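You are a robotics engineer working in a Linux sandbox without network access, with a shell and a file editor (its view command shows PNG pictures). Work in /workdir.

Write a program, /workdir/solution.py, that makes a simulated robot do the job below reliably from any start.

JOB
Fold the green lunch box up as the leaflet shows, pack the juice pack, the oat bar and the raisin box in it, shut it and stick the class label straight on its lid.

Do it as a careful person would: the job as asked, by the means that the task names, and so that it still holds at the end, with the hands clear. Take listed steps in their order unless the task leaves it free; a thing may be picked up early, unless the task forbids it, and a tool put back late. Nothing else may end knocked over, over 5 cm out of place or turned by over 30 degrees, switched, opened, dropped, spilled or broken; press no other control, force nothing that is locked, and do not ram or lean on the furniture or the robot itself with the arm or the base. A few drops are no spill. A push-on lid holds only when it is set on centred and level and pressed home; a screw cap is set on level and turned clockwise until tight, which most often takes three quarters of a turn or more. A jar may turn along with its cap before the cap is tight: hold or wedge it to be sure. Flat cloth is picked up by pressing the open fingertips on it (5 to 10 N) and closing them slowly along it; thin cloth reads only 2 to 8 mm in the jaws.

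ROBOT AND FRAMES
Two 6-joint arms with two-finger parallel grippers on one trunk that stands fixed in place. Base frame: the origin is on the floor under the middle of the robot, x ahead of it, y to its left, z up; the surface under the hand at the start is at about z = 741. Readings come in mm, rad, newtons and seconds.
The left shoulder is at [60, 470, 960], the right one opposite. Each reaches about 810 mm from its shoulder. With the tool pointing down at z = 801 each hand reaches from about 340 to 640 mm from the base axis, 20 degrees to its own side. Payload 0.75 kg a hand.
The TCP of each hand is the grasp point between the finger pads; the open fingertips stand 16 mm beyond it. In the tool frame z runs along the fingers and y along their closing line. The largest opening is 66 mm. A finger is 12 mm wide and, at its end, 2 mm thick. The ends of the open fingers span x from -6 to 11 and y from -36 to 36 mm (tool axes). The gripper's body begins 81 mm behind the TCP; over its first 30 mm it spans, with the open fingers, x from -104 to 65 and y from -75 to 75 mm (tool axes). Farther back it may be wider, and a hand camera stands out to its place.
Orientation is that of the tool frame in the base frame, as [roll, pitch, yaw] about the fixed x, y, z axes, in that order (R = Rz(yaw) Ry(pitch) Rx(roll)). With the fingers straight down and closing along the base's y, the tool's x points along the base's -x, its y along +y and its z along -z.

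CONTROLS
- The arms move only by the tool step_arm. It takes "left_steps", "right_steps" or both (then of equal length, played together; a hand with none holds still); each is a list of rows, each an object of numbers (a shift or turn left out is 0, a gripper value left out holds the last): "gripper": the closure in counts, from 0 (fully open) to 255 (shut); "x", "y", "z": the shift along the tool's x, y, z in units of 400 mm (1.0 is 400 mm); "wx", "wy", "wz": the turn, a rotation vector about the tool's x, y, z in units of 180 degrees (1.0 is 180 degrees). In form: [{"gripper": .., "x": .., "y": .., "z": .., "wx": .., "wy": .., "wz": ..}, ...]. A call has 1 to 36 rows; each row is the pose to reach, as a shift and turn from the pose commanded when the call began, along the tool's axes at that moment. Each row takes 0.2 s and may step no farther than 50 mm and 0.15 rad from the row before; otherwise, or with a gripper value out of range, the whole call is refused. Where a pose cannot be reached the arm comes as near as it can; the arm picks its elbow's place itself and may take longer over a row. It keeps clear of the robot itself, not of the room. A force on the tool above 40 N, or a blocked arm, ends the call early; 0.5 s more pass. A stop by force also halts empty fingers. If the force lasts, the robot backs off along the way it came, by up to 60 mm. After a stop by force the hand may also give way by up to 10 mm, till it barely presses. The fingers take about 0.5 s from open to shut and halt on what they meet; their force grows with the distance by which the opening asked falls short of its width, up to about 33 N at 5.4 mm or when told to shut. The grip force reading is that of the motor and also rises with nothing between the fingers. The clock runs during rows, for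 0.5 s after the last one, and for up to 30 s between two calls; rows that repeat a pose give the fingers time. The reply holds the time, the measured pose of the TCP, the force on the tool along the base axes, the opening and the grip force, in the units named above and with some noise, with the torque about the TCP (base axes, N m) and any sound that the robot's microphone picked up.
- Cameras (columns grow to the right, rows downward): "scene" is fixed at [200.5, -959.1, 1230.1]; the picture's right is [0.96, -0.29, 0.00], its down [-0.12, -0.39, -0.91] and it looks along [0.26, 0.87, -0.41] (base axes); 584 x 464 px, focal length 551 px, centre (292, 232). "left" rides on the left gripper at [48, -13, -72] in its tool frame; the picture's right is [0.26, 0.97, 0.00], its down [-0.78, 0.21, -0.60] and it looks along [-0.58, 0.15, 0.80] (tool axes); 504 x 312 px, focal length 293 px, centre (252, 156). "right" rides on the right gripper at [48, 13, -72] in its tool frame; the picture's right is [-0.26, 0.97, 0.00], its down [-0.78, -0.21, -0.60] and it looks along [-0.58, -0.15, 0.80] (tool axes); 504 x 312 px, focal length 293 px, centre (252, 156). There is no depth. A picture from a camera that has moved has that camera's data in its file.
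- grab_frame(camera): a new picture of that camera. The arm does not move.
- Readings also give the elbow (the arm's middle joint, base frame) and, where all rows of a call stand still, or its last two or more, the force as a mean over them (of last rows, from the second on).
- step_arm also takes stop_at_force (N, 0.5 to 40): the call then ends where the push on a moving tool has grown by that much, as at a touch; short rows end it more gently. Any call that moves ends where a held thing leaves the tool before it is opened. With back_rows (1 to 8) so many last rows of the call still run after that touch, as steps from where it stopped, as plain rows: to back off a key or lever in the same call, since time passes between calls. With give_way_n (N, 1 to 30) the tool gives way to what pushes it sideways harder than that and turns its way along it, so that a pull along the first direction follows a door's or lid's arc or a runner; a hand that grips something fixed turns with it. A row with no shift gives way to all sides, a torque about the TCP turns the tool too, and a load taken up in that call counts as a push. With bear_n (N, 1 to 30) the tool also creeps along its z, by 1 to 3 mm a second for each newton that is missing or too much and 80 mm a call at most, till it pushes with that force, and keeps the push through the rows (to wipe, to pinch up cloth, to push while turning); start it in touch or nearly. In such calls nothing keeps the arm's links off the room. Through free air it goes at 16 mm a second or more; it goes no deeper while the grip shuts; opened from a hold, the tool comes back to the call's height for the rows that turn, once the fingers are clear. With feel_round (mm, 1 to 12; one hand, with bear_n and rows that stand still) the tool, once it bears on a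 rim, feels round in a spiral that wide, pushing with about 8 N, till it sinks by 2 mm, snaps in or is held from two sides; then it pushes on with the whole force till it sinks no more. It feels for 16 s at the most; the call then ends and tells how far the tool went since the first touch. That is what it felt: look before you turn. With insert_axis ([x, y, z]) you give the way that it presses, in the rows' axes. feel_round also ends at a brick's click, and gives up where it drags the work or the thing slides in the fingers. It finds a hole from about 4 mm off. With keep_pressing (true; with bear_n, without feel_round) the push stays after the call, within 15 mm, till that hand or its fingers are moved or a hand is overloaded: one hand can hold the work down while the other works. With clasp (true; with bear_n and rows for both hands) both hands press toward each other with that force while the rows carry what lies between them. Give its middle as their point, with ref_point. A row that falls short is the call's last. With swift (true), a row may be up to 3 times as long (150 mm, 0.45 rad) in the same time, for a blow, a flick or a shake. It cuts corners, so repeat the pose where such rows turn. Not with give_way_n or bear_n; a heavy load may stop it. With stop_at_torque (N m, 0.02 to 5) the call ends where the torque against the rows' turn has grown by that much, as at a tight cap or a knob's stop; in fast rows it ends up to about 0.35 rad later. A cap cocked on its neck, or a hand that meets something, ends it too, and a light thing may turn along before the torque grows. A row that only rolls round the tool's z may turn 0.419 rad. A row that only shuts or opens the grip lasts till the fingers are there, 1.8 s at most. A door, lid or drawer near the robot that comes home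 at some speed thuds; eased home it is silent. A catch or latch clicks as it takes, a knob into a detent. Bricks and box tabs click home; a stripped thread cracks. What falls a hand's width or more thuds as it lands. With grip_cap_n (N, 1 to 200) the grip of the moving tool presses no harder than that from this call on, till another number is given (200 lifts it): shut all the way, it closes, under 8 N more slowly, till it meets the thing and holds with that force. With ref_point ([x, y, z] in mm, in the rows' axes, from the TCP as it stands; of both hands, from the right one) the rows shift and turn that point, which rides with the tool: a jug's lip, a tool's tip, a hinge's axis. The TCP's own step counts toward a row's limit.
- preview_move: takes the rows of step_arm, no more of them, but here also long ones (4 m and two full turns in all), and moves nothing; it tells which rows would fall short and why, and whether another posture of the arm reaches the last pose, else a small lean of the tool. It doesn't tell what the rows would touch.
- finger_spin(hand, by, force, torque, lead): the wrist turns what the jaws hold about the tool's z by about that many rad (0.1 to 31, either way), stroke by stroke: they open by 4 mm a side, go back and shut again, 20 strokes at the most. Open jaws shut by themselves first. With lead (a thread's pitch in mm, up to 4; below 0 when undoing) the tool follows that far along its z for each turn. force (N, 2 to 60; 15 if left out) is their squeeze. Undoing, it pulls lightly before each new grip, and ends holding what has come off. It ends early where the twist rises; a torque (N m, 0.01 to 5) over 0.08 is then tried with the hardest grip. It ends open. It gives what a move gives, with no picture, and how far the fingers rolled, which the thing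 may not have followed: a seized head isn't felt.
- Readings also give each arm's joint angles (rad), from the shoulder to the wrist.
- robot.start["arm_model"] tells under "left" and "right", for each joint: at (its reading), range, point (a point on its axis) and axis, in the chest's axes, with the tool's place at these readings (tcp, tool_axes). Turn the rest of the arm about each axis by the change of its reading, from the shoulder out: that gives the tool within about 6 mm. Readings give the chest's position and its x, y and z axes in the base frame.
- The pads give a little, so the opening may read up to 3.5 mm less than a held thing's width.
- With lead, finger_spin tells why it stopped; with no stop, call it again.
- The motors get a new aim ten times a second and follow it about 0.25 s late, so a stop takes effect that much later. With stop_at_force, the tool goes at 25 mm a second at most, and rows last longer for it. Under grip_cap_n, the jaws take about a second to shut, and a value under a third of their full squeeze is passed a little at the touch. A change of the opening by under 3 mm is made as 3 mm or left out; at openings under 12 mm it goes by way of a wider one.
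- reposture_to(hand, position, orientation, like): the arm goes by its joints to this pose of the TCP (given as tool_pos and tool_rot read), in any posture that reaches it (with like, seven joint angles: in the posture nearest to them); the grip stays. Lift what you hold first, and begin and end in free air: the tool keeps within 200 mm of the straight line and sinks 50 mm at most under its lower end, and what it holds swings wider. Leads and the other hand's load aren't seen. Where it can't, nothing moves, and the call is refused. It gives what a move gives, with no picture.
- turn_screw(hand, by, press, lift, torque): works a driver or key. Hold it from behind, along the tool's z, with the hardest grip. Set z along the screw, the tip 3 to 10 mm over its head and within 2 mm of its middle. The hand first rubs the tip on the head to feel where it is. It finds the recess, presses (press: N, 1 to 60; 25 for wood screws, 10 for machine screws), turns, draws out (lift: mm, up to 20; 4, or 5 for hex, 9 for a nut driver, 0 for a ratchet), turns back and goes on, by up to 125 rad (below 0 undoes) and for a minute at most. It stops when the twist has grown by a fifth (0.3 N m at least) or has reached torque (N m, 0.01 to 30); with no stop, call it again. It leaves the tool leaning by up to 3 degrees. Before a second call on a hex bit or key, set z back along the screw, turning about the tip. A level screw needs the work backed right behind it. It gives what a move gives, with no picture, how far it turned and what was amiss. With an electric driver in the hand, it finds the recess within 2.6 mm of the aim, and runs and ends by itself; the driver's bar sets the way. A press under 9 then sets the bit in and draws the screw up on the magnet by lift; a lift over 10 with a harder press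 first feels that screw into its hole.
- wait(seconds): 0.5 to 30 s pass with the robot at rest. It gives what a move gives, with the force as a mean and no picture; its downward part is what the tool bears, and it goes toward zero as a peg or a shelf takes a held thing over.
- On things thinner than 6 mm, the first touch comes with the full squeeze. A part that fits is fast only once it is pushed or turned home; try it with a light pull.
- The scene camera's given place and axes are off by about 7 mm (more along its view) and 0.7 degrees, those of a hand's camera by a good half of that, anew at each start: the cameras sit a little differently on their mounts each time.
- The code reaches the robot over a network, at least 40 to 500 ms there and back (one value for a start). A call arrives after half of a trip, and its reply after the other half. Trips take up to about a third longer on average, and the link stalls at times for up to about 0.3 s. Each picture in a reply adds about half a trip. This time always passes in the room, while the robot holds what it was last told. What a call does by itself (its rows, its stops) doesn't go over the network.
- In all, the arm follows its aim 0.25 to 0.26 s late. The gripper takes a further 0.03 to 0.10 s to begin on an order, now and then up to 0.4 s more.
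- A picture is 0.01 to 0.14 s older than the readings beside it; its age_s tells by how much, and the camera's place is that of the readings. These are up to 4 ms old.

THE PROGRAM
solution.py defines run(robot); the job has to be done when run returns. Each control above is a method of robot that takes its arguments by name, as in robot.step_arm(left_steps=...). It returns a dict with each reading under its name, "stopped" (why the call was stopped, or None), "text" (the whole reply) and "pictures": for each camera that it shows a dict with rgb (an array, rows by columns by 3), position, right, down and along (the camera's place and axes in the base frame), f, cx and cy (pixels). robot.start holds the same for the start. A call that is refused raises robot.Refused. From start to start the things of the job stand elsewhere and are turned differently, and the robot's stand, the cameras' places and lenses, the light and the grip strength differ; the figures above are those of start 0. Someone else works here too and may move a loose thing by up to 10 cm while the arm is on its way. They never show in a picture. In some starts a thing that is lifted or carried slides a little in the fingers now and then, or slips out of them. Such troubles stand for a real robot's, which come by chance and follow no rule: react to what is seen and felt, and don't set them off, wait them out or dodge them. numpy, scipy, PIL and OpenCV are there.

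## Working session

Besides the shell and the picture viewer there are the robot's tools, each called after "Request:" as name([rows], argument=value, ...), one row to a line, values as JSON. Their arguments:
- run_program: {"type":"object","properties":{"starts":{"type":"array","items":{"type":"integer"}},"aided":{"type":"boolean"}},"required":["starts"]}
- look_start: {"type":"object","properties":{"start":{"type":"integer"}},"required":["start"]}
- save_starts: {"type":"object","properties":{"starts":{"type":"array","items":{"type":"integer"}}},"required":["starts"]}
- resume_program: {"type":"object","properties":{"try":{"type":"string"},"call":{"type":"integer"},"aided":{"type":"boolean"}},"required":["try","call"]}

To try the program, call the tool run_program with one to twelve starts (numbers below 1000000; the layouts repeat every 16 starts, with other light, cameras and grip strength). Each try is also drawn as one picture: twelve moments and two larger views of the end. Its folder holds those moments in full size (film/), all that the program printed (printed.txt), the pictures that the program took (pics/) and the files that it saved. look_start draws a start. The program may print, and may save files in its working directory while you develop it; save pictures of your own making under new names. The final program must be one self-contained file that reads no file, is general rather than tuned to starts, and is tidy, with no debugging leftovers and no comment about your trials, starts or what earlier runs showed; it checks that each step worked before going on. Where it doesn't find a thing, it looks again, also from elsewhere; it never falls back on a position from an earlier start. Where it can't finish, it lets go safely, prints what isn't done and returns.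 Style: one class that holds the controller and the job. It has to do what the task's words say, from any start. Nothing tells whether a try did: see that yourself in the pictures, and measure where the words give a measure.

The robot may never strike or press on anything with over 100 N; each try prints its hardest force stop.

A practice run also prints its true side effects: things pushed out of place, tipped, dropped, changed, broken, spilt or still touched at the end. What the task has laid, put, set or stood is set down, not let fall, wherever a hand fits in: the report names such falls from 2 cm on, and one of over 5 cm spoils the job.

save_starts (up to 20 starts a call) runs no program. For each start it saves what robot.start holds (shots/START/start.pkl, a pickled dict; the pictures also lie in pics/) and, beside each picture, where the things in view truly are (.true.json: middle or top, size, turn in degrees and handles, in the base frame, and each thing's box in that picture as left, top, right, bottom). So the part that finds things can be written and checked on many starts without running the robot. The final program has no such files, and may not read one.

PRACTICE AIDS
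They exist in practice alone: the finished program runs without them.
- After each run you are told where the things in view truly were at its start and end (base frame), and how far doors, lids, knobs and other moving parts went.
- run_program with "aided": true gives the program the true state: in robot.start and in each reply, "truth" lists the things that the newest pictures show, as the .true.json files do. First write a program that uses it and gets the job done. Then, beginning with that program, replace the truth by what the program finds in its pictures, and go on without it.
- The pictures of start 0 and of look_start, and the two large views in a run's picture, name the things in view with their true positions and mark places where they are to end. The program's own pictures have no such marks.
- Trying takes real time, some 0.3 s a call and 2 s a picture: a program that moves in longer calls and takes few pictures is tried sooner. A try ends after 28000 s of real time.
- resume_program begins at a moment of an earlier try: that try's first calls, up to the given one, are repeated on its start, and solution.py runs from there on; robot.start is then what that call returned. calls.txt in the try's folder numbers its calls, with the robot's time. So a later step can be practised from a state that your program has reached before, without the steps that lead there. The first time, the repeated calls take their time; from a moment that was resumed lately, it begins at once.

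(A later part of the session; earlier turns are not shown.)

```bash
cd /workdir/dev; sed -i 's/|^find"/"/' sum.sh; N=6 ./sum.sh
```

```text
# 137_start21: lift-rfe lift-rfe drag f f lift-lbe slide b lfe rfe slide lbe rbe slide lo lo ro slide ro right lock-lw lock-rw take-jp pack-jp take-rb pack-rb take-ob pack-ob lw rw lw f shut take-l stick press 
The label lies on the lid, 1 degrees from straight.
# 137_start40: lift-lfe f slide f lift-lbe lift-lbe slide b lfe rfe slide rbe slide ro ro slide lbe lo slide lo slide right lock-lw slide lock-rw slide take-jp pack-jp slide take-rb pack-rb slide take-ob set-oba take-ob pack-ob rw slide lw rw f 
Setback in shutting the lid: there is no room to shut the lid
Setback in shutting the lid: there is no room to shut the lid
Setback in shutting the lid: there is no room to shut the lid
Setback in shutting the lid: there is no room to shut the lid
Not done: shutting the lid
# 137_start45: f f f f f take-jp set-jpa take-ob set-oba take-rb set-rba drag lift-lfe f tow f lift-rbe slide b lfe rfe slide lbe lo rbe slide lo ro ro slide right lock-lw lock-rw take-jp pack-jp take-rb pack-rb take-ob take-ob pack-ob set-oba lw rw slide lw f shut drag take-l stick press 
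find0 9 feeder 70 0.59 FAIL
find1 12 feeder 70 0.50 FAIL
Setback in packing the oat bar: stopped in row 3 (right hand): the held thing left the tool; the commanded pos
  ! 619 stopped in row 2 (right hand): the force on the tool passed its limit at 40 N (the readings are from a
Setback in packing the oat bar: stopped in row 2 (right hand): the force on the tool passed its limit at 40 N 
find27 636 oat bar 70 0.11 FAIL
# 137_start46: f f f f take-jp set-jpa take-rb set-rba take-ob set-oba lift-lfe f slide f lift-rbe lift-rbe b lfe rfe slide lbe lo lo rbe slide ro ro right lock-lw lock-lw 
Not done: folding the box
# 137_start48: lift-rfe lift-rfe lift-rfe drag f slide f lift-rbe lift-rbe slide b lfe rfe slide lbe slide lo slide lo slide rbe ro ro right slide right lock-lw lock-rw take-jp pack-jp take-rb pack-rb take-ob pack-ob lw rw slide lw rw f shut drag take-l stick press 
Setback in folding the box: the hand cannot get there to lock the right wall
The label lies on the lid, 1 degrees from straight.
# 137_start49: lift-rfe lift-rfe drag f f lift-lbe lift-lbe lift-lbe f f f f f take-jp set-jpa take-ob set-oba take-rb set-rba slide b lfe slide rfe slide rbe ro ro slide lbe slide lo lo right lock-rw slide lock-lw slide take-jp pack-jp take-rb pack-rb take-ob pack-ob lw rw slide lw rw f shut drag take-l stick press 
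Setback in sticking the label on: there is no room to stick the label on
The label lies on the lid, 1 degrees from straight.
# 137_start50: lift-lfe drag f f f f f f take-rb set-rba take-jp set-jpa take-ob take-ob set-oba tow f lift-rbe lift-rbe b lfe rfe slide lbe rbe ro ro slide slide lo lo right lock-lw lock-rw take-jp pack-jp take-rb pack-rb take-ob pack-ob lw rw lw slide rw f shut take-l stick press 
find16 64 juice pack 70 0.11 FAIL
find17 67 juice pack 70 0.02 FAIL
Setback in folding the box: stopped in row 4 (right hand): the held thing left the tool; the commanded pose is
The label lies on the lid, 1 degrees from straight.
# 137_start51: f f f take-ob 
Setback in folding the box: the fingers missed the oat bar
find10 91 oat bar 70 0.47 FAIL
Setback in folding the box: the oat bar is out of reach
Setback in folding the box: the oat bar is out of reach
Setback in folding the box: the oat bar is out of reach
Not done: folding the box
```

```bash
cd /workdir/runs; echo "## 46"; awk '/^DO.* lock/{p=1} p' 137_start46/out.txt | cut -c1-130 | sed -n '12,52p'; echo "## 45"; awk '/^DO.* pack raisin/{p=1} p' 137_start45/out.txt | cut -c1-140 | grep -v "^obs" | head -18; tail -3 137_start45/out.txt | cut -c1-120; echo "## 51"; grep -v "^obs" 137_start51/out.txt | cut -c1-120 | head -14
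```

```text
## 46
  > 412 t907 w35.9 p8 box 1 3 0 0 lbe=99
  > 414 t910 w6.6 p8 box 4 -5 1 0 lbe=93 lo=87 lt=79
  > 416 t913 w6.6 p8 box 4 -7 1 0 lbe=90 lo=85
  > 418 t917 w62.0 p8 box 7 -5 1 0 ba=80 li=20
  > 420 t918 w62.0 p1 box 7 -6 1 0 lbe=87 lo=82 li=14
  > 422 t920 w62.0 p1 box 7 -6 1 0 lt=81 li=19
  > 424 t921 w62.0 p1 box 7 -6 1 0 lo=84 lt=72 li=41
  > 426 t923 w45.2 p1 box 1 -7 1 0 lbe=97 lo=88
  > 428 t924 w45.2 p7 box 1 -7 1 0 lbe=101 lo=90 li=44
  > 430 t927 w41.3 p7 box -2 -7 1 0 ba=82 lbe=89 lo=88 lt=82 li=53
  > 432 t928 w41.7 p0 box -6 -9 1 1 li=51
  > 434 t929 w33.5 p0 box -3 -9 1 0 li=64
  > 436 t932 w14.8 p10 box 1 -11 0 0 lt=78 li=91
  > 438 t935 w13.7 p10 box 1 -12 1 0 lo=90 li=101
  > 440 t938 w8.2 p10 box 1 -12 1 0 fr=86 ba=86
  > 449 t953 w8.6 p21 box -2 -14 1 0 lt=81
  > 451 t961 w9.0 p22 box -2 -14 1 0 lt=83 li=97
  > 453 t969 w10.1 p23 box -2 -14 1 0 lt=87 li=94
  > 455 t977 w12.5 p25 box -2 -14 1 0 lt=92 li=89
  > 457 t985 w14.8 p26 box -1 -14 1 0 lt=94 li=86
  > 463 t1002 w20.7 p28 box -1 -14 1 0 rbe=84
  > 482 t1036 w18.3 p10 box -1 -14 1 1 lt=92 li=89
  > 486 t1039 w12.5 p10 box -1 -14 1 1 lt=89 li=92
  > 496 t1047 w14.4 p0 box -1 -14 1 0 lt=87
  > 503 t1060 w8.6 p21 box -4 -16 1 0 fr=88 ba=88 lt=90
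  > 505 t1068 w9.0 p22 box -4 -16 1 0 lt=93 li=88
  > 538 t1145 w15.6 p10 box -1 -16 1 1 lt=91 li=90
  > 542 t1148 w10.5 p10 box -1 -16 1 0 lt=88 li=92
  > 559 t1175 w9.0 p22 box -5 -18 1 0 lt=92 li=88
  > 561 t1183 w10.1 p23 box -5 -18 1 0 lt=94
  > 563 t1191 w12.1 p25 box -3 -17 1 0 li=86
  > 590 t1251 w17.9 p10 box -0 -17 1 1 lt=92 li=89
  > 594 t1254 w12.9 p10 box -2 -17 1 1 lt=89 li=92
  > 604 t1262 w14.4 p0 box -2 -17 1 0 lt=87
  > 611 t1275 w8.6 p21 box -4 -18 0 0 lt=91 li=90
  > 613 t1283 w9.0 p22 box -4 -19 1 0 lt=93 li=87
  > 644 t1358 w17.9 p10 box -1 -18 1 1 lt=92
  > 646 t1360 w15.2 p10 box -1 -18 1 1 li=90
  > 648 t1361 w12.9 p10 box -1 -18 1 1 lt=89
  > 650 t1363 w10.5 p10 box -1 -18 1 0 li=92
  > 658 t1369 w65.9 p0 box -2 -17 1 0 lt=87
## 45
DO 578 t1364 pack raisin box r -51 @407 -315 133 r380/109
  items jui [51.  6. 20.] -1 t0; rai [-52.  15.  14.] 1 t0;
DO 591 t1393 take oat bar r 0 180 @407 -317 132 r379/108
  ! 598 stopped in row 3 (right hand): the held thing left the tool
Setback in packing the oat bar: stopped in row 3 (right hand): the held thing left the tool; the commanded pose is now the measured one
DO 607 t1423 take oat bar r 12 180 @408 -317 132 r380/108
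DO 613 t1445 pack oat bar r -2 @407 -317 132 r379/108
  ! 619 stopped in row 2 (right hand): the force on the tool passed its limit at 40 N (the readings are from after the
  items jui [55.  6. 20.] -1 t0; rai [-53.  14.  14.] 0 t0; oat [-3.  3. 13.] -1 t0;
Setback in packing the oat bar: stopped in row 2 (right hand): the force on the tool passed its limit at 40 N (the readings are from after t
DO 619 t1464 set oat bar aside r [ 383 -705] @407 -317 132 r379/108
find27 636 oat bar 70 0.11 FAIL
find29 642 oat bar 70 0.08 FAIL
find31 648 oat bar 70 0.14 FAIL
DO 651 t1529 fold left wing r 118 15 1 @407 -318 132 r378/108
  = 663 t1555 w65.9 p0 box 1 -1 0 0 lw=70
DO 663 t1562 fold right wing r 142 48 -1 @405 -321 131 r375/107
  = 675 t1590 w65.6 p0 box 0 -1 0 0 rw=83
DO 833 t1899 press label down r 0 0 @376 -125 79 r467/31
  items cla [13.  2. 61.] 0 t3;
== MARK end 852 t 1926.8 cpu 229
## 51
find0 9 feeder 70 0.87 [0.5 0.9 1.9] 5
DO 56 t133 feel table r 20 0 @357 -7 -38 r550/-96
DO 63 t141 feel table r 0 0 @357 -7 -38 r550/-96
DO 69 t151 feel table r 0 60 @357 -7 -38 r550/-96
DO 78 t171 take oat bar r 0 0 @357 -7 -38 r550/-96
Setback in folding the box: the fingers missed the oat bar
find10 91 oat bar 70 0.47 FAIL
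Setback in folding the box: the oat bar is out of reach
Setback in folding the box: the oat bar is out of reach
Setback in folding the box: the oat bar is out of reach
Not done: folding the box
Not done: packing the juice pack
Not done: packing the raisin box
Not done: packing the oat bar
```

```bash
cd /workdir/runs; awk '/^  > 658/{p=1} p' 137_start46/out.txt | grep "^obs" | cut -c1-150 | head -3; awk '/^DO 619/{p=1} p' 137_start45/out.txt | cut -c1-140 | head -9; cd ../dev; cat src/70_pack.py
```

```text
obs57 664 srr ok 150/209 mv 22 1 fr:88 ba:88 lfe:79 lo:103 lt:10 li:12 rbe:81 ro:45 | d[2.9 3.8 1.5] 0.3 t0 lfe=90 lbe=89 lo=90 lt=87 li=92 rfe=84 rbe
obs58 667 srr ok 252/317 mv 1 0 lo:105 lt:8 li:10 rfe:86 | d[2.2 4.3 1.8] -0.0 t0 lid=0 lfe=90 lo=90 lt=87 li=92 rfe=84 rbe=84 rt=1
obs59 672 sr ok 54/86 mv 0 -0 li:29 | d[2.1 4.1 1.8] 0.0 t0 lid=0 lfe=90 lo=90 lt=87 li=92
DO 619 t1464 set oat bar aside r [ 383 -705] @407 -317 132 r379/108
obs70 629 srr ok 200/210 mv 2 -1  | d[ 0.4 -0.7  1.5] 0.5 t0 
find27 636 oat bar 70 0.11 FAIL
find29 642 oat bar 70 0.08 FAIL
find31 648 oat bar 70 0.14 FAIL
obs71 654 sr ok 131/138 mv 0 0  | d[-0.1 -0.5  1.6] 0.4 t0 lid=-0
DO 651 t1529 fold left wing r 118 15 1 @407 -318 132 r378/108
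obs72 661 sr ok 113/120 mv 4 -1 lw:71 | d[ 0.9 -1.2  1.6] 0.2 t0 lid=-1 rw=-1
  = 663 t1555 w65.9 p0 box 1 -1 0 0 lw=70
    # ---- Packing ----

    @staticmethod
    def hold_on(name, pitch):
        """Where the fingertips hold a piece of food, in its own frame: they close across it, and the hand leans toward its -y end."""
        top = FOOD[name][2] / 2
        return frame(vec(0, 6 * sin(pitch), max(top - 17, 5.5 - top)), vec(0, sin(pitch), -cos(pitch)), X)

    def holds(self, name):
        return np.abs(self.width() - FOOD[name][::2]).min() < 6

    def taking(self, name, hand, pitch, skews=(0, 12, -12)):
        """A piece of food that is taken askew lines up with the jaws."""
        width, hold, taken_from = FOOD[name][0], self.hold_on(name, pitch), self.things[name].pose[:3, 3]

        def plan(skew, end):
            held = self.things[name].pose @ turn(Z, end + skew) @ hold
            return dict(enter=[self.at_tip(held @ shift(way), min(width + 26 + abs(skew), OPEN)) for way in ((25, 0, -90), -35 * Z, ORIGIN)],
                        grip=[self.at_tip(held, 0)], leave=[self.at_tip(shift(height * Z) @ held, 0) for height in (9, 45)])

        def act(legs, **_):
            self.move(legs['enter'], stride=15)
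            self.move(legs['grip'], stride=OPEN, dwell=12, grip_cap_n=JUICE_GRIP if name == 'juice pack' else GENTLE_GRIP)
            self.move(legs['leave'][:1], stride=3, dwell=3)
            if not self.holds(name):
                raise Setback(f'the fingers missed the {name}')
            self.load = Load(name, self.things.pop(name).body, shift(TIP) @ inv(hold), lambda: self.setting_aside(name, hand, pitch, taken_from))
            self.move(legs['leave'][1:], stride=12)

        skews = [skew for skew in skews if width + 12 * abs(sin(skew)) < 60 * cos(skew)]
        return Stroke(f'take the {name}', plan, act, choices(skew=skews, end=(0, 180)), touching=[name], hands=[hand], subject=name)

    def laying(self, name, hand, pitch):
        """The juice and the raisins go to the ends, with the hand tilted away from the wall, and the bar between them.

        Each is led up to the back wall, so that the flap finds room in front of it.
        """
        size = FOOD[name]

        def plan(x):
            tilt = 11 * np.sign(x) * (abs(x) > 30)
            place = vec(x, 48 - size[1] / 2, CARD + (size[2] + size[0] * abs(sin(tilt))) / 2)

            def at(way, opening):
                return self.at_tip(self.footing() @ shift(place + way) @ turn(-Y, tilt) @ self.hold_on(name, pitch), opening)

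            down = [(-x / 4, -16, 85), (-x / 8, 2, 64), (-x / 10, 2, 45)]
            return dict(enter=[at(way, 0) for way in down + [(0, 9, 6), ORIGIN]],
                        leave=[at(way, size[0] + 8) for way in [ORIGIN] + down[::-1]])

        def act(legs, x):
            self.put_down(name, legs, self.footing() @ shift(vec(x, 46 - size[1] / 2, size[2] / 2)))
            if not self.sees(name):
                self.seek(name)
            self.review()
            self.count_in(name)

        places = [x for x in (51, -51) if all(x * other < 0 for other in self.packed.values())]
        return Stroke(f'pack the {name}', plan, act, choices(x=places or [-self.packed['juice pack'] / 20]), touching=[name], hands=[hand])

    def pack(self, name):
        self.seek(name)
        ways = itertools.product(HANDS, (19, 15, 24))
        if not self.count_in(name) and not self.carry([(self.taking(name, *way), partial(self.laying, name, *way)) for way in ways]):
            self.set_aside(name)

    def carry(self, pairs, may_shift=True):
        """Of pairs of a stroke that takes a thing and a maker of one that puts it down, makes one. False if the thing is out of reach."""
        strokes = [putting()._replace(after=take) for take, putting in pairs if self.choose(take._replace(moving=self.panels))]
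        if strokes:
            self.perform(*strokes, may_shift=may_shift)
        return bool(strokes)

    def put_down(self, name, legs, pose):
        if not self.holds(name):
            raise Slipped(f'the {name} has left the fingers')
        self.move(legs['enter'], stride=12, dwell=1)
        self.move(legs['leave'][:1], stride=OPEN, dwell=8)
        self.load, self.things[name] = None, SimpleNamespace(body=block(FOOD[name]), pose=pose)
        self.move(legs['leave'], stride=15, grip_cap_n=FULL_GRIP)

    def setting_aside(self, name, hand, pitch, origin):
        """Sets a piece of food down within easy reach, as far from the middle of the work as the table allows."""
        size = FOOD[name]
        body = block(size)
        places = np.array([(*(SHOULDER[hand][:2] + polar(r, a)), a + (-45 if pitch > 0 else 135)) for r in range(260, 590, 20) for a in range(-90, 91, 3)])
        merit = norm(places[:, :2] - self.middle[:2], axis=1) - 0.5 * norm(places[:, :2] - SHOULDER[self.nearest_hand(origin)][:2], axis=1)
        poses = standing(places[np.argsort(-merit)], self.state[TABLE] + size[2] / 2)
        others = self.cloud(self.room_bodies([name]) + self.box_bodies())
        free = (pose for pose in poses[self.overlap(poses, body.corners / 2) > 0] if self.gap([(body, pose)], others, 40) > 36)

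        def plan(pose):
            held = pose @ self.hold_on(name, pitch)
            return dict(enter=[self.at_tip(shift(height * Z) @ held, 0) for height in (45, 0)],
                        leave=[self.at_tip(shift(height * Z) @ held, size[0] + 20) for height in (0, 80)])

        def act(legs, pose):
            self.put_down(name, legs, pose)

        return Stroke(f'set the {name} aside', plan, act, choices(pose=list(itertools.islice(free, 60))), touching=[name], hands=[hand], subject=None)

    def set_aside(self, name, may_shift=True):
        self.seek(name)
        origin = self.things[name].pose[:3, 3]
        ways = itertools.product(((0, 12, -12), (24, -24, 34, -34, 44, -44)), HANDS, (-19, -5, 19, -32, -45))
        if not self.carry([(self.taking(name, *way, skews), partial(self.setting_aside, name, *way, origin)) for skews, *way in ways], may_shift):
            raise Setback(f'the {name} is out of reach')

    def feel_table(self, place):
        """Touches down at a place. If the table reaches that far, it is known from then on."""
        def plan(pitch, heading):
            pose = shift(place) @ turn(Z, heading) @ frame(ORIGIN, vec(sin(pitch), 0, -cos(pitch)), Y)
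            return dict(enter=[self.at_tip(shift(height * Z) @ pose, 0) for height in (70, 20, 0)])

        def bears(waypoint, push):
            self.move([waypoint], dwell=2, push=push)
            return push + self.held_up(waypoint) / self.softness() > 8

        def act(legs, **_):
            self.move(legs['enter'][:2], stride=15)
            try:
                self.move(legs['enter'][2:], stride=5)
                found = any(bears(legs['enter'][-1], push) for push in (6, 12, 18))
            except Setback:
                found = True
            self.move(legs['enter'][:1])
            if found:
                self.widen_table([place + 25 * unit(self.middle - place)])
            return found

        stroke = Stroke('feel the table', plan, act, choices(pitch=(0, 20), heading=range(0, 360, 60)), subject=None)
        return self.choose(stroke) and self.perform(stroke, may_shift=False)

    def widen_table(self, points):
        self.on_table += list(points)
        self.table = ConvexHull(np.array(self.on_table)[:, :2]).equations - (0, 0, 25)

    def make_room(self):
        """Feels how far the table goes on beyond the food, and sets the food down there."""
        ways = {name: self.things[name].pose[:3, 3] - self.middle for name in FOOD if name in self.things}
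        if ways and not self.tries['feel the table']:
            for aside in (0, 14, -14, 28, -28):
                any(self.feel_table(self.middle + (*polar(reach, bearing(sum(ways.values())) + aside), 0)) for reach in (620, 540))
        for name in sorted(ways, key=lambda name: -norm(ways[name])):
            self.tries[f'clear the {name} away'] += name not in self.done
            if name not in self.done and self.tries[f'clear the {name} away'] < 5:
                self.set_aside(name, may_shift=False)
            self.done.add(name)
        self.done.add('room')

    def moving_along(self, stroke):
        """A stroke that takes the whole box along need keep clear of it only as the hand goes in."""
        panels = self.cloud(self.box_bodies())
        variants = [variant for variant in stroke.variants
                    if all(self.gap(self.hand_bodies('left', pose), panels) > 1 for pose, _ in stroke.plan(**variant)['enter'])]
        return stroke._replace(variants=variants, moving=self.panels)

    def count_in(self, name):
        """Counts a piece of food as packed if it was last seen inside the box."""
        x, y, _ = apply(inv(self.footing()), self.things[name].pose[:3, 3])
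        if abs(x) < 85 and abs(y) < 45:
            self.packed[name] = x
            del self.things[name]
        return name in self.packed

    def sees(self, subject):
        """Looks from where the hand is whether the box or another thing is still there."""
        if subject == 'box':
            self.loosen(1.0, 0.5)
            return self.observe([self.snap('scene'), self.snap(self.hand)], scales=(2.5, 1, 1))
        return subject is None or self.find(self.snap(self.hand), subject, self.under(self.things[subject].pose), 50)

    def room_for(self, stroke, moves, distance):
        """The joint room that a stroke has after each move of the box; none where the box bars the way to what must be fetched for it."""
        room = np.max([room for room, _ in self.scope(stroke, moves, distance)], 0) if stroke.subject == 'box' else np.ones(len(moves))
        fetching = stroke.after and stroke.after.subject != 'box' and self.choose(stroke.after._replace(moving=self.panels))
        if fetching:
            _, hand, q, variant = fetching
            qs = self.inverse(hand, self.course(stroke.after.plan(**variant))[0], np.sign(q[4]))
            way = self.room_map(self.cloud([body for q in qs for body in self.arm_bodies(hand, q)]))
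            room *= way(moves, thinned(self.cloud(self.box_bodies()), 18)) > 15
        return room.clip(0, 0.25)
```

```bash
cd /workdir/dev; cat > /tmp/b.py <<'E'
import sys; sys.path.insert(0,'/workdir/dev')
from core import *
R=Replay('137_start45'); T=R.log['obs'][75]['truth']; print([T[n]['centre'] for n in ('oat bar','green lunch box')])
R=Replay('137_start51'); j=R.at('end'); t=j.things['oat bar']; print(t.pose[:3,3],bearing(t.pose[:,0]),j.workers,HAND)
for p in (-32,-45,-58):
    st=j.taking('oat bar','right',p); print('pitch',p,bool(j.choose(st)),bool(j.choose(j.setting_aside('oat bar','right',p,t.pose[:3,3])))); why(j,st,lim=-.1)
a=plan_view(j)
R=Replay('137_start40'); j=R.at('end'); print(j.workers,j.done,{n:round(j.angle(n)) for n in ('lid','flap','left wing','right wing')})
why(j,j.tucking(),lim=-.15); st=j.sliding(j.state[PLACE][None]); print(len(st.variants)); why(j,st,lim=-.1)
sheet([a,plan_view(j)],2)
E
python3 /tmp/b.py
```

```text
[[406.0, -325.0, 753.0], [406.0, -322.0, 743.0]]
[ 739.23 -210.27  741.07] 115.0 ['left', 'right'] 199.8
pitch -32 False True
pitch -45 False True
0 0 right 1 room -0.04 j1 {} clear 18
0 0 right -1 room -0.04 j1 {} clear 18
12 0 right 1 room -0.07 j1 {} clear 18
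12 0 right -1 room -0.07 j1 {} clear 18
-12 0 right 1 room -0.04 j1 {} clear 18
-12 0 right -1 room -0.04 j1 {} clear 18
pitch -58 False False
12 0 right 1 room -0.02 j1 {'raisin box': 3} clear -5
12 0 right -1 room -0.02 j1 {'raisin box': 3} clear -5
-12 0 right 1 room -0.05 j1 {} clear -5
-12 0 right -1 room -0.05 j1 {} clear -5
['left', 'right'] {'long walls', 'room', 'right', 'left'} {'lid': 4, 'flap': 49, 'left wing': 85, 'right wing': 84}
0
```

View /tmp/m.png

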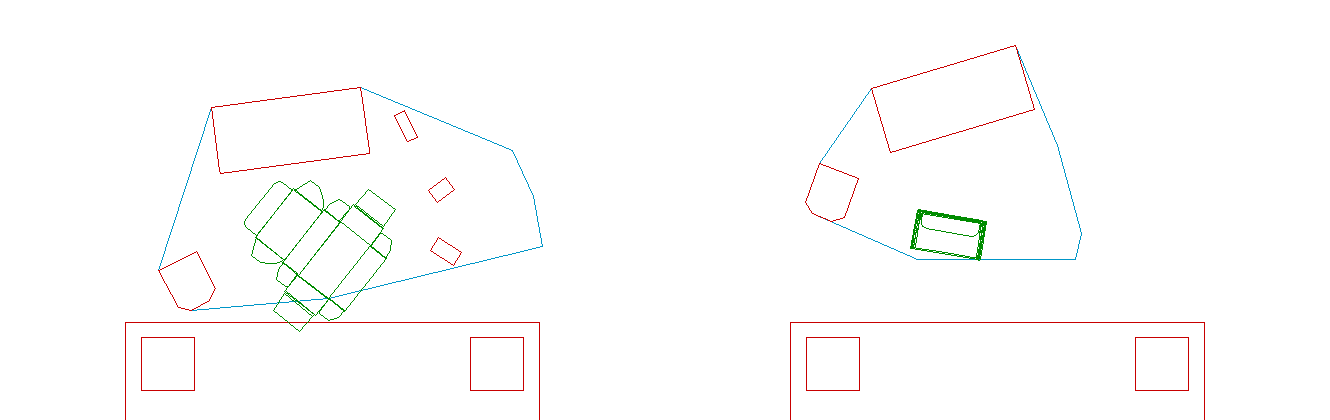

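```bash
cd /workdir/dev; python3 ed.py joint_room; grep -n "^JOINT_\|^UPPER\|^FOREARM\|^ELBOW" src/00*
```

```text
    @staticmethod
    def joint_room(qs):
        """How far (rad) a run of postures keeps from the joints' ends, from a straight wrist and from a jump."""
        room = np.minimum(np.minimum(qs - JOINT_LOW, JOINT_HIGH - qs), np.abs(qs[..., 4:5]) - 0.2).min((-2, -1))
        return np.minimum(room, 0.8 - np.abs(np.diff(qs, axis=-2)).max((-2, -1), initial=0))

146:JOINT_SIGN = {'left': vec(-1, 1, 1, -1, 1, -1), 'right': np.ones(6)}
147:UPPER_ARM, ELBOW_OFFSET, FOREARM, HAND = 305.8, 0.1962, 300.0, 199.8
148:JOINT_LOW = vec(-2.2, -1.7, 0.42, -2.98, -1.77, -2.98)
149:JOINT_HIGH = vec(2.2, 1.2, 3.0, 2.98, 2.15, 2.98)
151:JOINT_AXES = (2, 1, 1, 2, 1, 2)
```

```bash
cd /workdir/dev; cat > _e.py <<'E'
from ed import *
rep("""        reply = self.robot.grab_frame(camera=camera)
        self.listen(reply)
        return self.prepare(camera, reply['pictures'][camera])""","""        return self.prepare(camera, self.robot.grab_frame(camera=camera)['pictures'][camera])""")
rep("""        self.listen(self.reply)

    def listen(self, reply):
        self.clicks += sum(line.count('click') for line in reply['text']""","""        self.clicks += sum(line.count('click') for line in self.reply['text']""")
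rep("""        self.move(legs['leave'][:1], stride=OPEN, dwell=8)
        self.load, self.things[name] = None, SimpleNamespace(body=block(FOOD[name]), pose=pose)
""","""        self.load, self.things[name] = None, SimpleNamespace(body=block(FOOD[name]), pose=pose)
        self.move(legs['leave'][:1], stride=OPEN, dwell=8)
""")
rep("""                self.roll(legs, dict(zip(names, keys[0])))
            except Setback:
                self.let_go()
            if self.clicks < clicks + 2:
                self.review(dict(zip(names, (95, 85, 125))), slide=20)
            if self.clicks >= clicks + 2 or self.angle(names[0]) > 84 and self.angle(names[1]) > 68:""","""                if self.roll(legs, dict(zip(names, keys[0]))):
                    self.state = self.bent(self.locked_creases([side]))
            except Setback:
                self.let_go()
            if self.clicks < clicks + 2:
                self.review(dict(zip(names, (95, 85, 125))), slide=20)
            if self.clicks >= clicks + 2 or self.angle(names[0]) > 82 and self.angle(names[1]) + self.angle(inner) > 130:""")
rep("""till both of its tabs have clicked.\"\"\"""","""till both of its tabs have clicked. True if the jaws felt it doubled.\"\"\"""")
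rep("""        for _ in range(4 * (6 < self.width() < 10)):""","""        doubled = self.holds_card(2)
        for _ in range(3 * doubled):""")
rep("""        self.insist(legs['leave'])

    def holds_card(self):
        return 1.0 < self.width() < 5.0
""","""        self.insist(legs['leave'])
        return doubled

    def holds_card(self, layers=1):
        return 5 * layers - 4 < self.width() < 5 * layers
""")
rep("""    def locked_creases(self):
        \"\"\"The creases that the locked walls hold fast, with their angles.\"\"\"
        return {f'{side} {part}' if part in SIDE_PANELS else part: angle for side in self.done & set(SIDES) for part, angle in LOCKED.items()}""",
"""    def locked_creases(self, sides=None):
        \"\"\"The creases that the locked side walls, or the given ones, hold fast, with their angles.\"\"\"
        return {f'{side} {part}' if part in SIDE_PANELS else part: angle
                for side in sides or self.done & set(SIDES) for part, angle in LOCKED.items()}""")
rep("""early=False, dwell=SETTING_TIME):""","""early=False, dwell=SETTING_TIME, layers=1):""")
rep("""            if not self.holds_card():
                self.move(legs['enter'][::-1]""","""            if not self.holds_card(layers):
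                self.move(legs['enter'][::-1]""")
rep("""    def dragging(self, places):""",'''    def hauling(self, places):
        """Slides the box along places by a side wall, once the flap hangs over the front wall."""
        def plan(side, pitch, flip):
            def at(footing, height, opening):
                x = SIDES[side]
                return self.across(f'{side} outer', 15 * x, flip, x * pitch, footing)(vec(-4, height), 90, opening)

            here, way = self.footing(), standing(places, self.state[TABLE])
            return dict(enter=[at(here, height, 38) for height in (115, 36)], grip=[at(here, 36, 0)],
                        lead=[at(footing, 36, 0) for footing in way], ease=[],
                        leave=[at(way[-1], *key) for key in ((36, 20), (36, 38), (115, 38))])

        def act(legs, **_):
            if self.lead(legs, dwell=0.5, layers=2):
                self.state = self.placed(places[-1])
            self.review(slide=20)

        variants = choices(pitch=(22, 35), side=list(SIDES), flip=(1, -1))
        needed = len(self.packed) == len(FOOD) and self.angle('flap') > 20 and 'lid' not in self.done
        return self.moving_along(Stroke('haul the box', plan, act, variants if needed else []))

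    def dragging(self, places):''')
rep("""(self.sliding, self.towing, self.dragging)""","""(self.sliding, self.towing, self.hauling, self.dragging)""")
rep("""may_shift):
            raise Setback(f'the {name} is out of reach')
""",'''may_shift):
            self.perform(*(self.raking(name, hand) for hand in HANDS), may_shift=False)
            raise Setback(f'the {name} lay out of reach')

    def raking(self, name, hand):
        """Draws a piece of food that lies too far off to be gripped nearer, under the fingertips."""
        def plan(pitch):
            top = self.under(self.things[name].pose) + (FOOD[name][2] + 4) * Z

            def at(nearer, height):
                pose = frame(vec(-nearer, 0, height), vec(sin(pitch), 0, -cos(pitch)), -Y)
                return self.at_tip(shift(top) @ turn(Z, bearing(top - SHOULDER[hand])) @ pose, 14)

            return dict(enter=[at(30, 60), at(2, 8), at(2, 0)], lead=[at(2, 0), at(70, 0)], leave=[at(70, 60)])

        def act(legs, **_):
            self.move(legs['enter'], stride=12)
            self.insist(legs['lead'], stride=8, push=5)
            self.move(legs['leave'])

        return Stroke(f'draw the {name} nearer', plan, act, choices(pitch=(45, 54, 62)), touching=[name], hands=[hand], subject=name)
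''')
E
python3 _e.py; cat > /tmp/b.py <<'E'
import sys; sys.path.insert(0,'/workdir/dev')
from core import *
S=pickle.load(open('/workdir/shots/0/start.pkl','rb'))['arm_model']['right']; print([x['range'] for x in S['joints']] if isinstance(S,dict) else S)
R=Replay('137_start51'); j=R.at('end'); print(j.offsets('right')); why(j,j.raking('oat bar','right'),lim=-.2)
R=Replay('137_start40'); j=R.at('end'); st=j.hauling(j.state[PLACE][None]); print(len(st.variants)); why(j,st,lim=0)
E
python3 /tmp/b.py; python3 ed.py seek under
```

```text
    def seek(self, name):
        """Looks for a thing with a hand camera: where it was, where a picture hints at it, and then farther and farther round."""
        places = [self.under(self.things[name].pose)] if name in self.things else []
        places.append(self.under(self.glimpse(self.snap('scene'), name, self.middle, 550)[1]))
        round_about = [self.middle + (*polar(radius, a), 0) for radius, step in ((220, 60), (400, 24)) for a in range(0, 360, step)]
        places += sorted((place for place in round_about if self.gap(self.room_bodies(FOOD), place[None] + 70 * Z) > 20),
                         key=lambda place: norm(place - places[0]))
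        tried = []
        while places and len(tried) < 30:
            place = places.pop(0)
            with contextlib.suppress(Setback):
                view = self.look(place + 40 * Z, Z, 290, hand=self.nearest_hand(place))
                tried.append(place)
                self.things.pop(name, None)
                if self.find(view, name, place, 70):
                    return
                hints = self.glimpse(view, name, place, 300), self.glimpse(self.snap('scene'), name, self.middle, 550)
                for likeness, pose in sorted(hints, key=lambda hint: hint[0]):
                    if likeness > 0.4 and norm(tried - self.under(pose), axis=1).min() > 50:
                        self.note(name, likeness, pose)
                        places.insert(0, self.under(pose))
        raise Setback(f'the {name} is not to be seen')

    def under(self, pose):
        """The place on the table under a pose."""
        return np.r_[pose[:2, 3], self.state[TABLE]]
Traceback (most recent call last):
  File "/tmp/b.py", line 3, in <module>
    S=pickle.load(open('/workdir/shots/0/start.pkl','rb'))['arm_model']['right']; print([x['range'] for x in S['joints']] if isinstance(S,dict) else S)
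                                                                                                             ~^^^^^^^^^^
KeyError: 'joints'
```

```bash
cd /workdir/dev; sed -i "s/print(\[x\['range'\] for x in S\['joints'\]\] if isinstance(S,dict) else S)/print(re.findall(r\"range': (\\\\S+ \\\\S+)\",str(S)))/" /tmp/b.py; python3 /tmp/b.py
```

```text
['[[-3.05433, 3.05433],']
[ 0.01  0.01 -0.   -0.02 -0.02  0.01]
62 right 1 room -0.16 j3 {'raisin box': -17} clear -13
4
35 left 1 left 1 room 0.11 j1 {} clear 30
35 left 1 left -1 room 0.11 j1 {} clear 30
35 left -1 left 1 room 0.10 j1 {} clear 30
35 left -1 left -1 room 0.10 j1 {} clear 30
35 right 1 left 1 room 0.41 j1 {} clear 26
35 right 1 left -1 room 0.41 j1 {} clear 26
35 right 1 right 1 room 0.08 j1 {} clear 28
35 right 1 right -1 room 0.08 j1 {} clear 28
35 right -1 left 1 room 0.40 j1 {} clear 26
35 right -1 left -1 room 0.40 j1 {} clear 26
35 right -1 right 1 room 0.08 j1 {} clear 29
35 right -1 right -1 room 0.08 j1 {} clear 29
```

```bash
cd /workdir/dev; sed -i 's/vec(sin(pitch), 0, -cos(pitch)), -Y)/vec(sin(pitch), 0, -cos(pitch)), Y)/' src/70_pack.py; cat > /tmp/b.py <<'E'
import sys; sys.path.insert(0,'/workdir/dev')
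from core import *
print(pickle.load(open('/workdir/shots/0/start.pkl','rb'))['arm_model']['right']['range'])
R=Replay('137_start51'); j=R.at('end'); why(j,j.raking('oat bar','right'),lim=-.2)
E
python3 /tmp/b.py
```

```text
[[-3.05433, 3.05433], [-1.81514, 1.22173], [0.0, 0.0], [0.03491, 3.10669], [-3.05433, 3.05433], [-1.8326, 2.19911], [-3.05433, 3.05433]]
45 right 1 room -0.10 j1 {} clear 30
45 right -1 room -0.16 j3 {} clear 30
62 right -1 room -0.05 j1 {'raisin box': 0} clear 3
```

```bash
cd /workdir/dev; cat > _e.py <<'E'
from ed import *
put('70','''
    def raking(self, name, hand):
        """Draws a piece of food that lies too far off to be gripped nearer, with the fingertips on its near end."""
        half = vec(*FOOD[name]) / 2

        def plan(pitch):
            pose = self.things[name].pose
            spot = apply(pose, np.clip(apply(inv(pose), SHOULDER[hand]) / 18, 10 - half, half - (10, 10, -4)))

            def at(nearer, height):
                lean = pitch - height / 5 - nearer / 10
                tip = frame(vec(-nearer, 0, height), vec(sin(lean), 0, -cos(lean)), Y)
                return self.at_tip(shift(spot) @ turn(Z, bearing(spot - SHOULDER[hand])) @ tip, 14)

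            return dict(enter=[at(20, 50), at(0, 8), at(0, 0)], lead=[at(0, 0), at(80, 0)], leave=[at(80, 50)])

        def act(legs, **_):
            self.move(legs['enter'], stride=12)
            self.insist(legs['lead'], stride=8, push=5)
            self.move(legs['leave'])

        return Stroke(f'draw the {name} nearer', plan, act, choices(pitch=(35, 42, 48)), touching=[name], hands=[hand], subject=name)
''')
E
python3 _e.py; python3 /tmp/b.py | tail -n +2; python3 build.py 137_start51 end <<'E'
def test(j):
    try: j.set_aside('oat bar',False)
    except Setback as e: print(e)
    j.snap('scene'); print(j.robot.truth['oat bar']); j.set_aside('oat bar',False); j.snap('scene'); j.check_things()
E
```

```text
35 right 1 room 0.09 j1 {} clear 30
42 right 1 room 0.11 j1 {} clear 30
48 right 1 room -0.08 j1 {} clear 28
resume 137_start51 116
```

Request:
resume_program(try="137_start51", call=116, aided=true)

```text
start 51: the program ran to its end; ended at 279 s after 19 calls; force stops 0; side effects: none; picture: runs/138_start51/film.png
truly, at the start (base frame, mm): green lunch box middle [354.0, -8.0, 736.0], turned -39.0 degrees; juice pack middle [376.0, -325.0, 749.0], turned 147.0 degrees; green lunch box inside top [357.0, -5.0, 737.0], turned -39.0 degrees; oat bar middle [660.0, -250.0, 743.0], turned 114.0 degrees; raisin box middle [551.0, -313.0, 743.0], turned 36.0 degrees; class label middle [263.0, 394.0, 810.0], turned -63.0 degrees; green lunch box left back ear middle [313.0, 130.0, 736.0], turned to 0.0 degrees (shut 90.0, open 0.0); green lunch box back wall middle [406.0, 57.0, 736.0], turned to -0.0 degrees (shut 90.0, open 0.0); green lunch box left outer wall middle [255.0, 72.0, 736.0], turned to -0.0 degrees (shut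 90.0, open 0.0); green lunch box left lid wing middle [373.0, 188.0, 736.0], turned to 0.0 degrees (shut 90.0, open 0.0); green lunch box left wall top middle [230.0, 92.0, 736.0], turned to 0.0 degrees (shut 90.0, open 0.0); green lunch box lid middle [457.0, 120.0, 736.0], turned to -0.0 degrees (shut 90.0, open 0.0); green lunch box left inner wall middle [205.0, 112.0, 736.0], turned to 0.0 degrees (shut 90.0, open 0.0); green lunch box left front ear middle [211.0, 3.0, 736.0], turned to -0.0 degrees (shut 90.0, open 0.0); green lunch box front wall middle [303.0, -73.0, 736.0], turned to 0.0 degrees (shut 90.0, open 0.0); green lunch box right front ear middle [396.0, -146.0, 736.0], turned to -0.0 degrees (shut 90.0, open 0.0)
truly, at the end (base frame, mm): green lunch box middle [354.0, -8.0, 736.0], turned -39.0 degrees; juice pack middle [376.0, -325.0, 749.0], turned 147.0 degrees; green lunch box inside top [357.0, -5.0, 737.0], turned -39.0 degrees; oat bar middle [652.0, -244.0, 743.0], turned 115.0 degrees; raisin box middle [551.0, -313.0, 743.0], turned 36.0 degrees; class label middle [263.0, 394.0, 810.0], turned -63.0 degrees; green lunch box right inner wall middle [504.0, -128.0, 736.0], turned to 0.0 degrees (shut 90.0, open 0.0); green lunch box right wall top middle [479.0, -108.0, 736.0], turned to 0.0 degrees (shut 90.0, open 0.0); green lunch box right outer wall middle [454.0, -88.0, 736.0], turned to -0.0 degrees (shut 90.0, open 0.0); green lunch box right front ear middle [396.0, -146.0, 736.0], turned to -0.0 degrees (shut 90.0, open 0.0); label feeder middle [301.0, 414.0, 772.0], turned -63.0 degrees; green lunch box right back ear middle [498.0, -19.0, 736.0], turned to 0.0 degrees (shut 90.0, open 0.0); green lunch box right lid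 wing middle [542.0, 53.0, 736.0], turned to 0.0 degrees (shut 90.0, open 0.0); green lunch box front wall middle [303.0, -73.0, 736.0], turned to 0.0 degrees (shut 90.0, open 0.0); leaflet middle [733.0, 113.0, 867.0], turned -83.0 degrees; green lunch box back wall middle [406.0, 57.0, 736.0], turned to -0.0 degrees (shut 90.0, open 0.0)
truly, parts that move: green lunch box left back ear turns from 90 (shut) to 0 (open) degrees: 0 at the start, 0 to 0 on the way, 0 at the end; green lunch box back wall turns from 90 (shut) to 0 (open) degrees: -0 at the start, -0 to -0 on the way, -0 at the end; green lunch box left outer wall turns from 90 (shut) to 0 (open) degrees: -0 at the start, -0 to -0 on the way, -0 at the end; green lunch box left lid wing turns from 90 (shut) to 0 (open) degrees: 0 at the start, 0 to 0 on the way, 0 at the end; green lunch box left wall top turns from 90 (shut) to 0 (open) degrees: 0 at the start, 0 to 0 on the way, 0 at the end; green lunch box lid turns from 90 (shut) to 0 (open) degrees: -0 at the start, -0 to -0 on the way, -0 at the end; green lunch box left inner wall turns from 90 (shut) to 0 (open) degrees: 0 at the start, 0 to 0 on the way, 0 at the end; green lunch box left front ear turns from 90 (shut) to 0 (open) degrees: -0 at the start, -0 to -0 on the way, -0 at the end
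```

```bash
cd /workdir/dev; cut -c1-130 ../runs/138*/out.txt; python3 build.py 137_start40 end <<'E'
def test(j): j.watch=('haul','shut'); j.run()
E
```

```text
find1 121 oat bar 50 0.72 [ 0.1 -3.4 -1.9] -1
DO 119 t252 draw oat bar nearer r 35 @357 -5 -38 r551/-96
the oat bar lay out of reach
{'name': 'oat bar', 'centre': [729.0, -214.0, 743.0], 'size': [32.0, 84.0, 17.0], 'yaw': 115.0, 'tilt': 0, 'foot_top_z': [734.0, 7
find3 131 oat bar 50 0.72 [-0.1 -3.4 -1.9] 0
DO 129 t273 draw oat bar nearer r 35 @357 -5 -38 r551/-96
test:2398 set_aside:1927 Setback('the oat bar lay out of reach')
== MARK end 135 t 279.4 cpu 5
resume 137_start40 724
```

Request:
resume_program(try="137_start40", call=724, aided=true)

```text
start 40: the program ran to its end; ended at 1829 s after 142 calls; force stops 0; side effects: none; picture: runs/139_start40/film.png
truly, at the start (base frame, mm): green lunch box middle [424.0, 144.0, 733.0], turned -81.0 degrees; juice pack middle [398.0, -207.0, 746.0], turned -101.0 degrees; green lunch box inside top [428.0, 144.0, 734.0], turned -81.0 degrees; oat bar middle [669.0, -127.0, 740.0], turned 177.0 degrees; raisin box middle [550.0, -76.0, 740.0], turned 85.0 degrees; class label middle [511.0, 490.0, 806.0], turned -110.0 degrees; green lunch box left outer wall middle [405.0, 270.0, 733.0], turned to -0.0 degrees (shut 90.0, open 0.0); green lunch box left wall top middle [400.0, 302.0, 733.0], turned to 0.0 degrees (shut 90.0, open 0.0); green lunch box left back ear middle [487.0, 273.0, 733.0], turned to 0.0 degrees (shut 90.0, open 0.0); green lunch box left inner wall middle [395.0, 333.0, 733.0], turned to 0.0 degrees (shut 90.0, open 0.0); green lunch box left front ear middle [325.0, 249.0, 733.0], turned to -0.0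 degrees (shut 90.0, open 0.0); green lunch box back wall middle [506.0, 156.0, 733.0], turned to -0.0 degrees (shut 90.0, open 0.0); green lunch box left lid wing middle [571.0, 276.0, 733.0], turned to 0.0 degrees (shut 90.0, open 0.0); green lunch box front wall middle [342.0, 131.0, 733.0], turned to 0.0 degrees (shut 90.0, open 0.0); green lunch box lid middle [587.0, 169.0, 733.0], turned to -0.0 degrees (shut 90.0, open 0.0); label feeder middle [551.0, 475.0, 769.0], turned -110.0 degrees
truly, at the end (base frame, mm): class label middle [426.0, 233.0, 790.0], turned -107.0 degrees; green lunch box left wall top middle [457.0, 334.0, 791.0], turned to 81.8 degrees (shut 90.0, open 0.0); green lunch box left front ear middle [428.0, 343.0, 760.0], turned to 89.5 degrees (shut 90.0, open 0.0); green lunch box left lid wing middle [456.0, 326.0, 767.0], turned to 89.0 degrees (shut 90.0, open 0.0); green lunch box left outer wall middle [458.0, 337.0, 762.0], turned to 89.6 degrees (shut 90.0, open 0.0); green lunch box left inner wall middle [456.0, 330.0, 763.0], turned to 97.5 degrees (shut 90.0, open 0.0); green lunch box front wall middle [376.0, 260.0, 761.0], turned to 89.4 degrees (shut 90.0, open 0.0); green lunch box lid middle [428.0, 243.0, 788.0], turned to 91.5 degrees (shut 90.0, open 0.0); label feeder middle [551.0, 475.0, 769.0], turned -110.0 degrees; green lunch box right wall top middle [398.0, 153.0, 791.0], turned to 84.4 degrees (shut 90.0, open 0.0); green lunch box back wall middle [478.0, 227.0, 762.0], turned to 91.0 degrees (shut 90.0, open 0.0); green lunch box right lid wing middle [401.0, 160.0, 767.0], turned to 89.0 degrees (shut 90.0, open 0.0); green lunch box right inner wall middle [399.0, 157.0, 763.0], turned to 94.9 degrees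 (shut 90.0, open 0.0); green lunch box right outer wall middle [397.0, 150.0, 762.0], turned to 89.5 degrees (shut 90.0, open 0.0)
truly, parts that move: green lunch box left outer wall turns from 90 (shut) to 0 (open) degrees: -0 at the start, -1.6 to 90.5 on the way, 89.6 at the end; green lunch box left wall top turns from 90 (shut) to 0 (open) degrees: 0 at the start, 0 to 84.4 on the way, 81.8 at the end; green lunch box left back ear turns from 90 (shut) to 0 (open) degrees: 0 at the start, -5.4 to 111.6 on the way, 89.5 at the end; green lunch box left inner wall turns from 90 (shut) to 0 (open) degrees: 0 at the start, 0 to 118.5 on the way, 97.5 at the end; green lunch box left front ear turns from 90 (shut) to 0 (open) degrees: -0 at the start, -13.9 to 142.1 on the way, 89.5 at the end; green lunch box back wall turns from 90 (shut) to 0 (open) degrees: -0 at the start, -0.1 to 139.8 on the way, 91 at the end; green lunch box left lid wing turns from 90 (shut) to 0 (open) degrees: 0 at the start, -18.1 to 141.9 on the way, 89 at the end; green lunch box front wall turns from 90 (shut) to 0 (open) degrees: 0 at the start, 0 to 141.9 on the way, 89.4 at the end
```

```bash
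cd /workdir/dev; head -16 ../runs/139*/out.txt | cut -c1-100; ./sum.sh; cd ../runs; python3 /tmp/d.py '13[79]*'
```

```text
  ! 725 left hand out of reach, approached as far as the arm can: row 7 (row 7: the arm can't take t
Setback in shutting the lid: the arm fell short
obs0 731 sll ok 200/205 mv 0 -0  | d[-2.  -3.8  3.9] -0.3 t0 lid=1 fl=53 rt=84 ri=95
obs1 735 sl ok 62/70 mv 0 -0  | d[-2.1 -3.7  3.9] -0.3 t0 ba=91 lid=1 fl=53 rt=84 ri=95
DO 732 t1649 haul box l 35 right 1 @428 140 -100 r494/-58
  > 737 t1652 w39.0 p0 box -2 -4 0 0 fr=90 ba=91 fl=53 lfe=90 lbe=90 lo=90 lt=82 li=97 lw=84 rfe=90 
obs2 750 sll ok 235/241 mv 1 1  | d[-1.  -4.7  3.9] 0.0 t0 ba=91 lid=1 fl=53 rt=84 ri=95
obs3 754 sl ok 95/98 mv 1 0  | d[-0.3 -4.4  3.9] 0.0 t0 ba=91 lid=1 fl=53 rt=84 ri=95
DO 751 t1676 shut lid l 0 20 -1 @429 241 -109 r434/-77
  > 758 t1681 w55.8 p0 box -0 -4 0 0 lid=4 fl=67
  > 760 t1683 w56.2 p0 box -0 -4 0 0 lid=6 fl=90
  > 762 t1685 w50.7 p0 box -0 -4 0 0 lid=10 fl=108
  ! 763 stopped in row 3 (left hand): the held thing left the tool
  > 764 t1687 w39.8 p0 box 0 -5 0 0 fl=110
  > 768 t1690 w39.8 p5 box 0 -5 0 0 fl=113
obs4 770 sl ok 51/55 mv 3 -0 fl:111 | d[ 2.2 -3.2  3.9] 0.1 t0 ba=91 lid=12 fl=113 rt=84 ri=95
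# 139_start40: haul shut take-l stick press 
  ! 725 left hand out of reach, approached as far as the arm can: row 7 (row 7: the arm can't take that pose f
Setback in shutting the lid: the arm fell short
The label lies on the lid, 1 degrees from straight.
137 21 l 0 0 1 r315/106 18/115:41 18/113:40 18/115:40 29/115:41 36/113:41 39/113:41 51/117:36 57/114:35 63/114:35 66/114:35 70/103:41 73/103:40 end 91 89
137 45 r 0 0 1 r324/52 22/112:41 31/110:42 41/110:41 50/121:32 54/118:33 58/115:33 64/115:32 66/114:32 72/103:41 74/103:41 end 91 89
137 48 r 0 0 1 r340/173 18/112:40 29/112:40 41/110:40 50/122:33 57/122:33 63/118:32 66/115:35 70/104:41 74/102:41 end 90 90
137 49 r 0 0 -1 r466/-64 17/116:41 24/116:41 27/118:41 39/118:42 50/123:36 54/121:36 62/119:36 66/119:36 71/103:40 74/103:40 end 90 90
137 50 r 0 0 1 r256/117 20/115:39 30/115:40 41/115:40 51/117:36 57/115:36 64/115:36 66/115:36 70/103:41 75/102:40 end 89 91
139 40 l 0 20 -1 r434/-77 25/112:39 37/112:40 45/119:34 52/119:34 61/117:34 64/117:34 69/104:41 74/102:41 end 88 93
```

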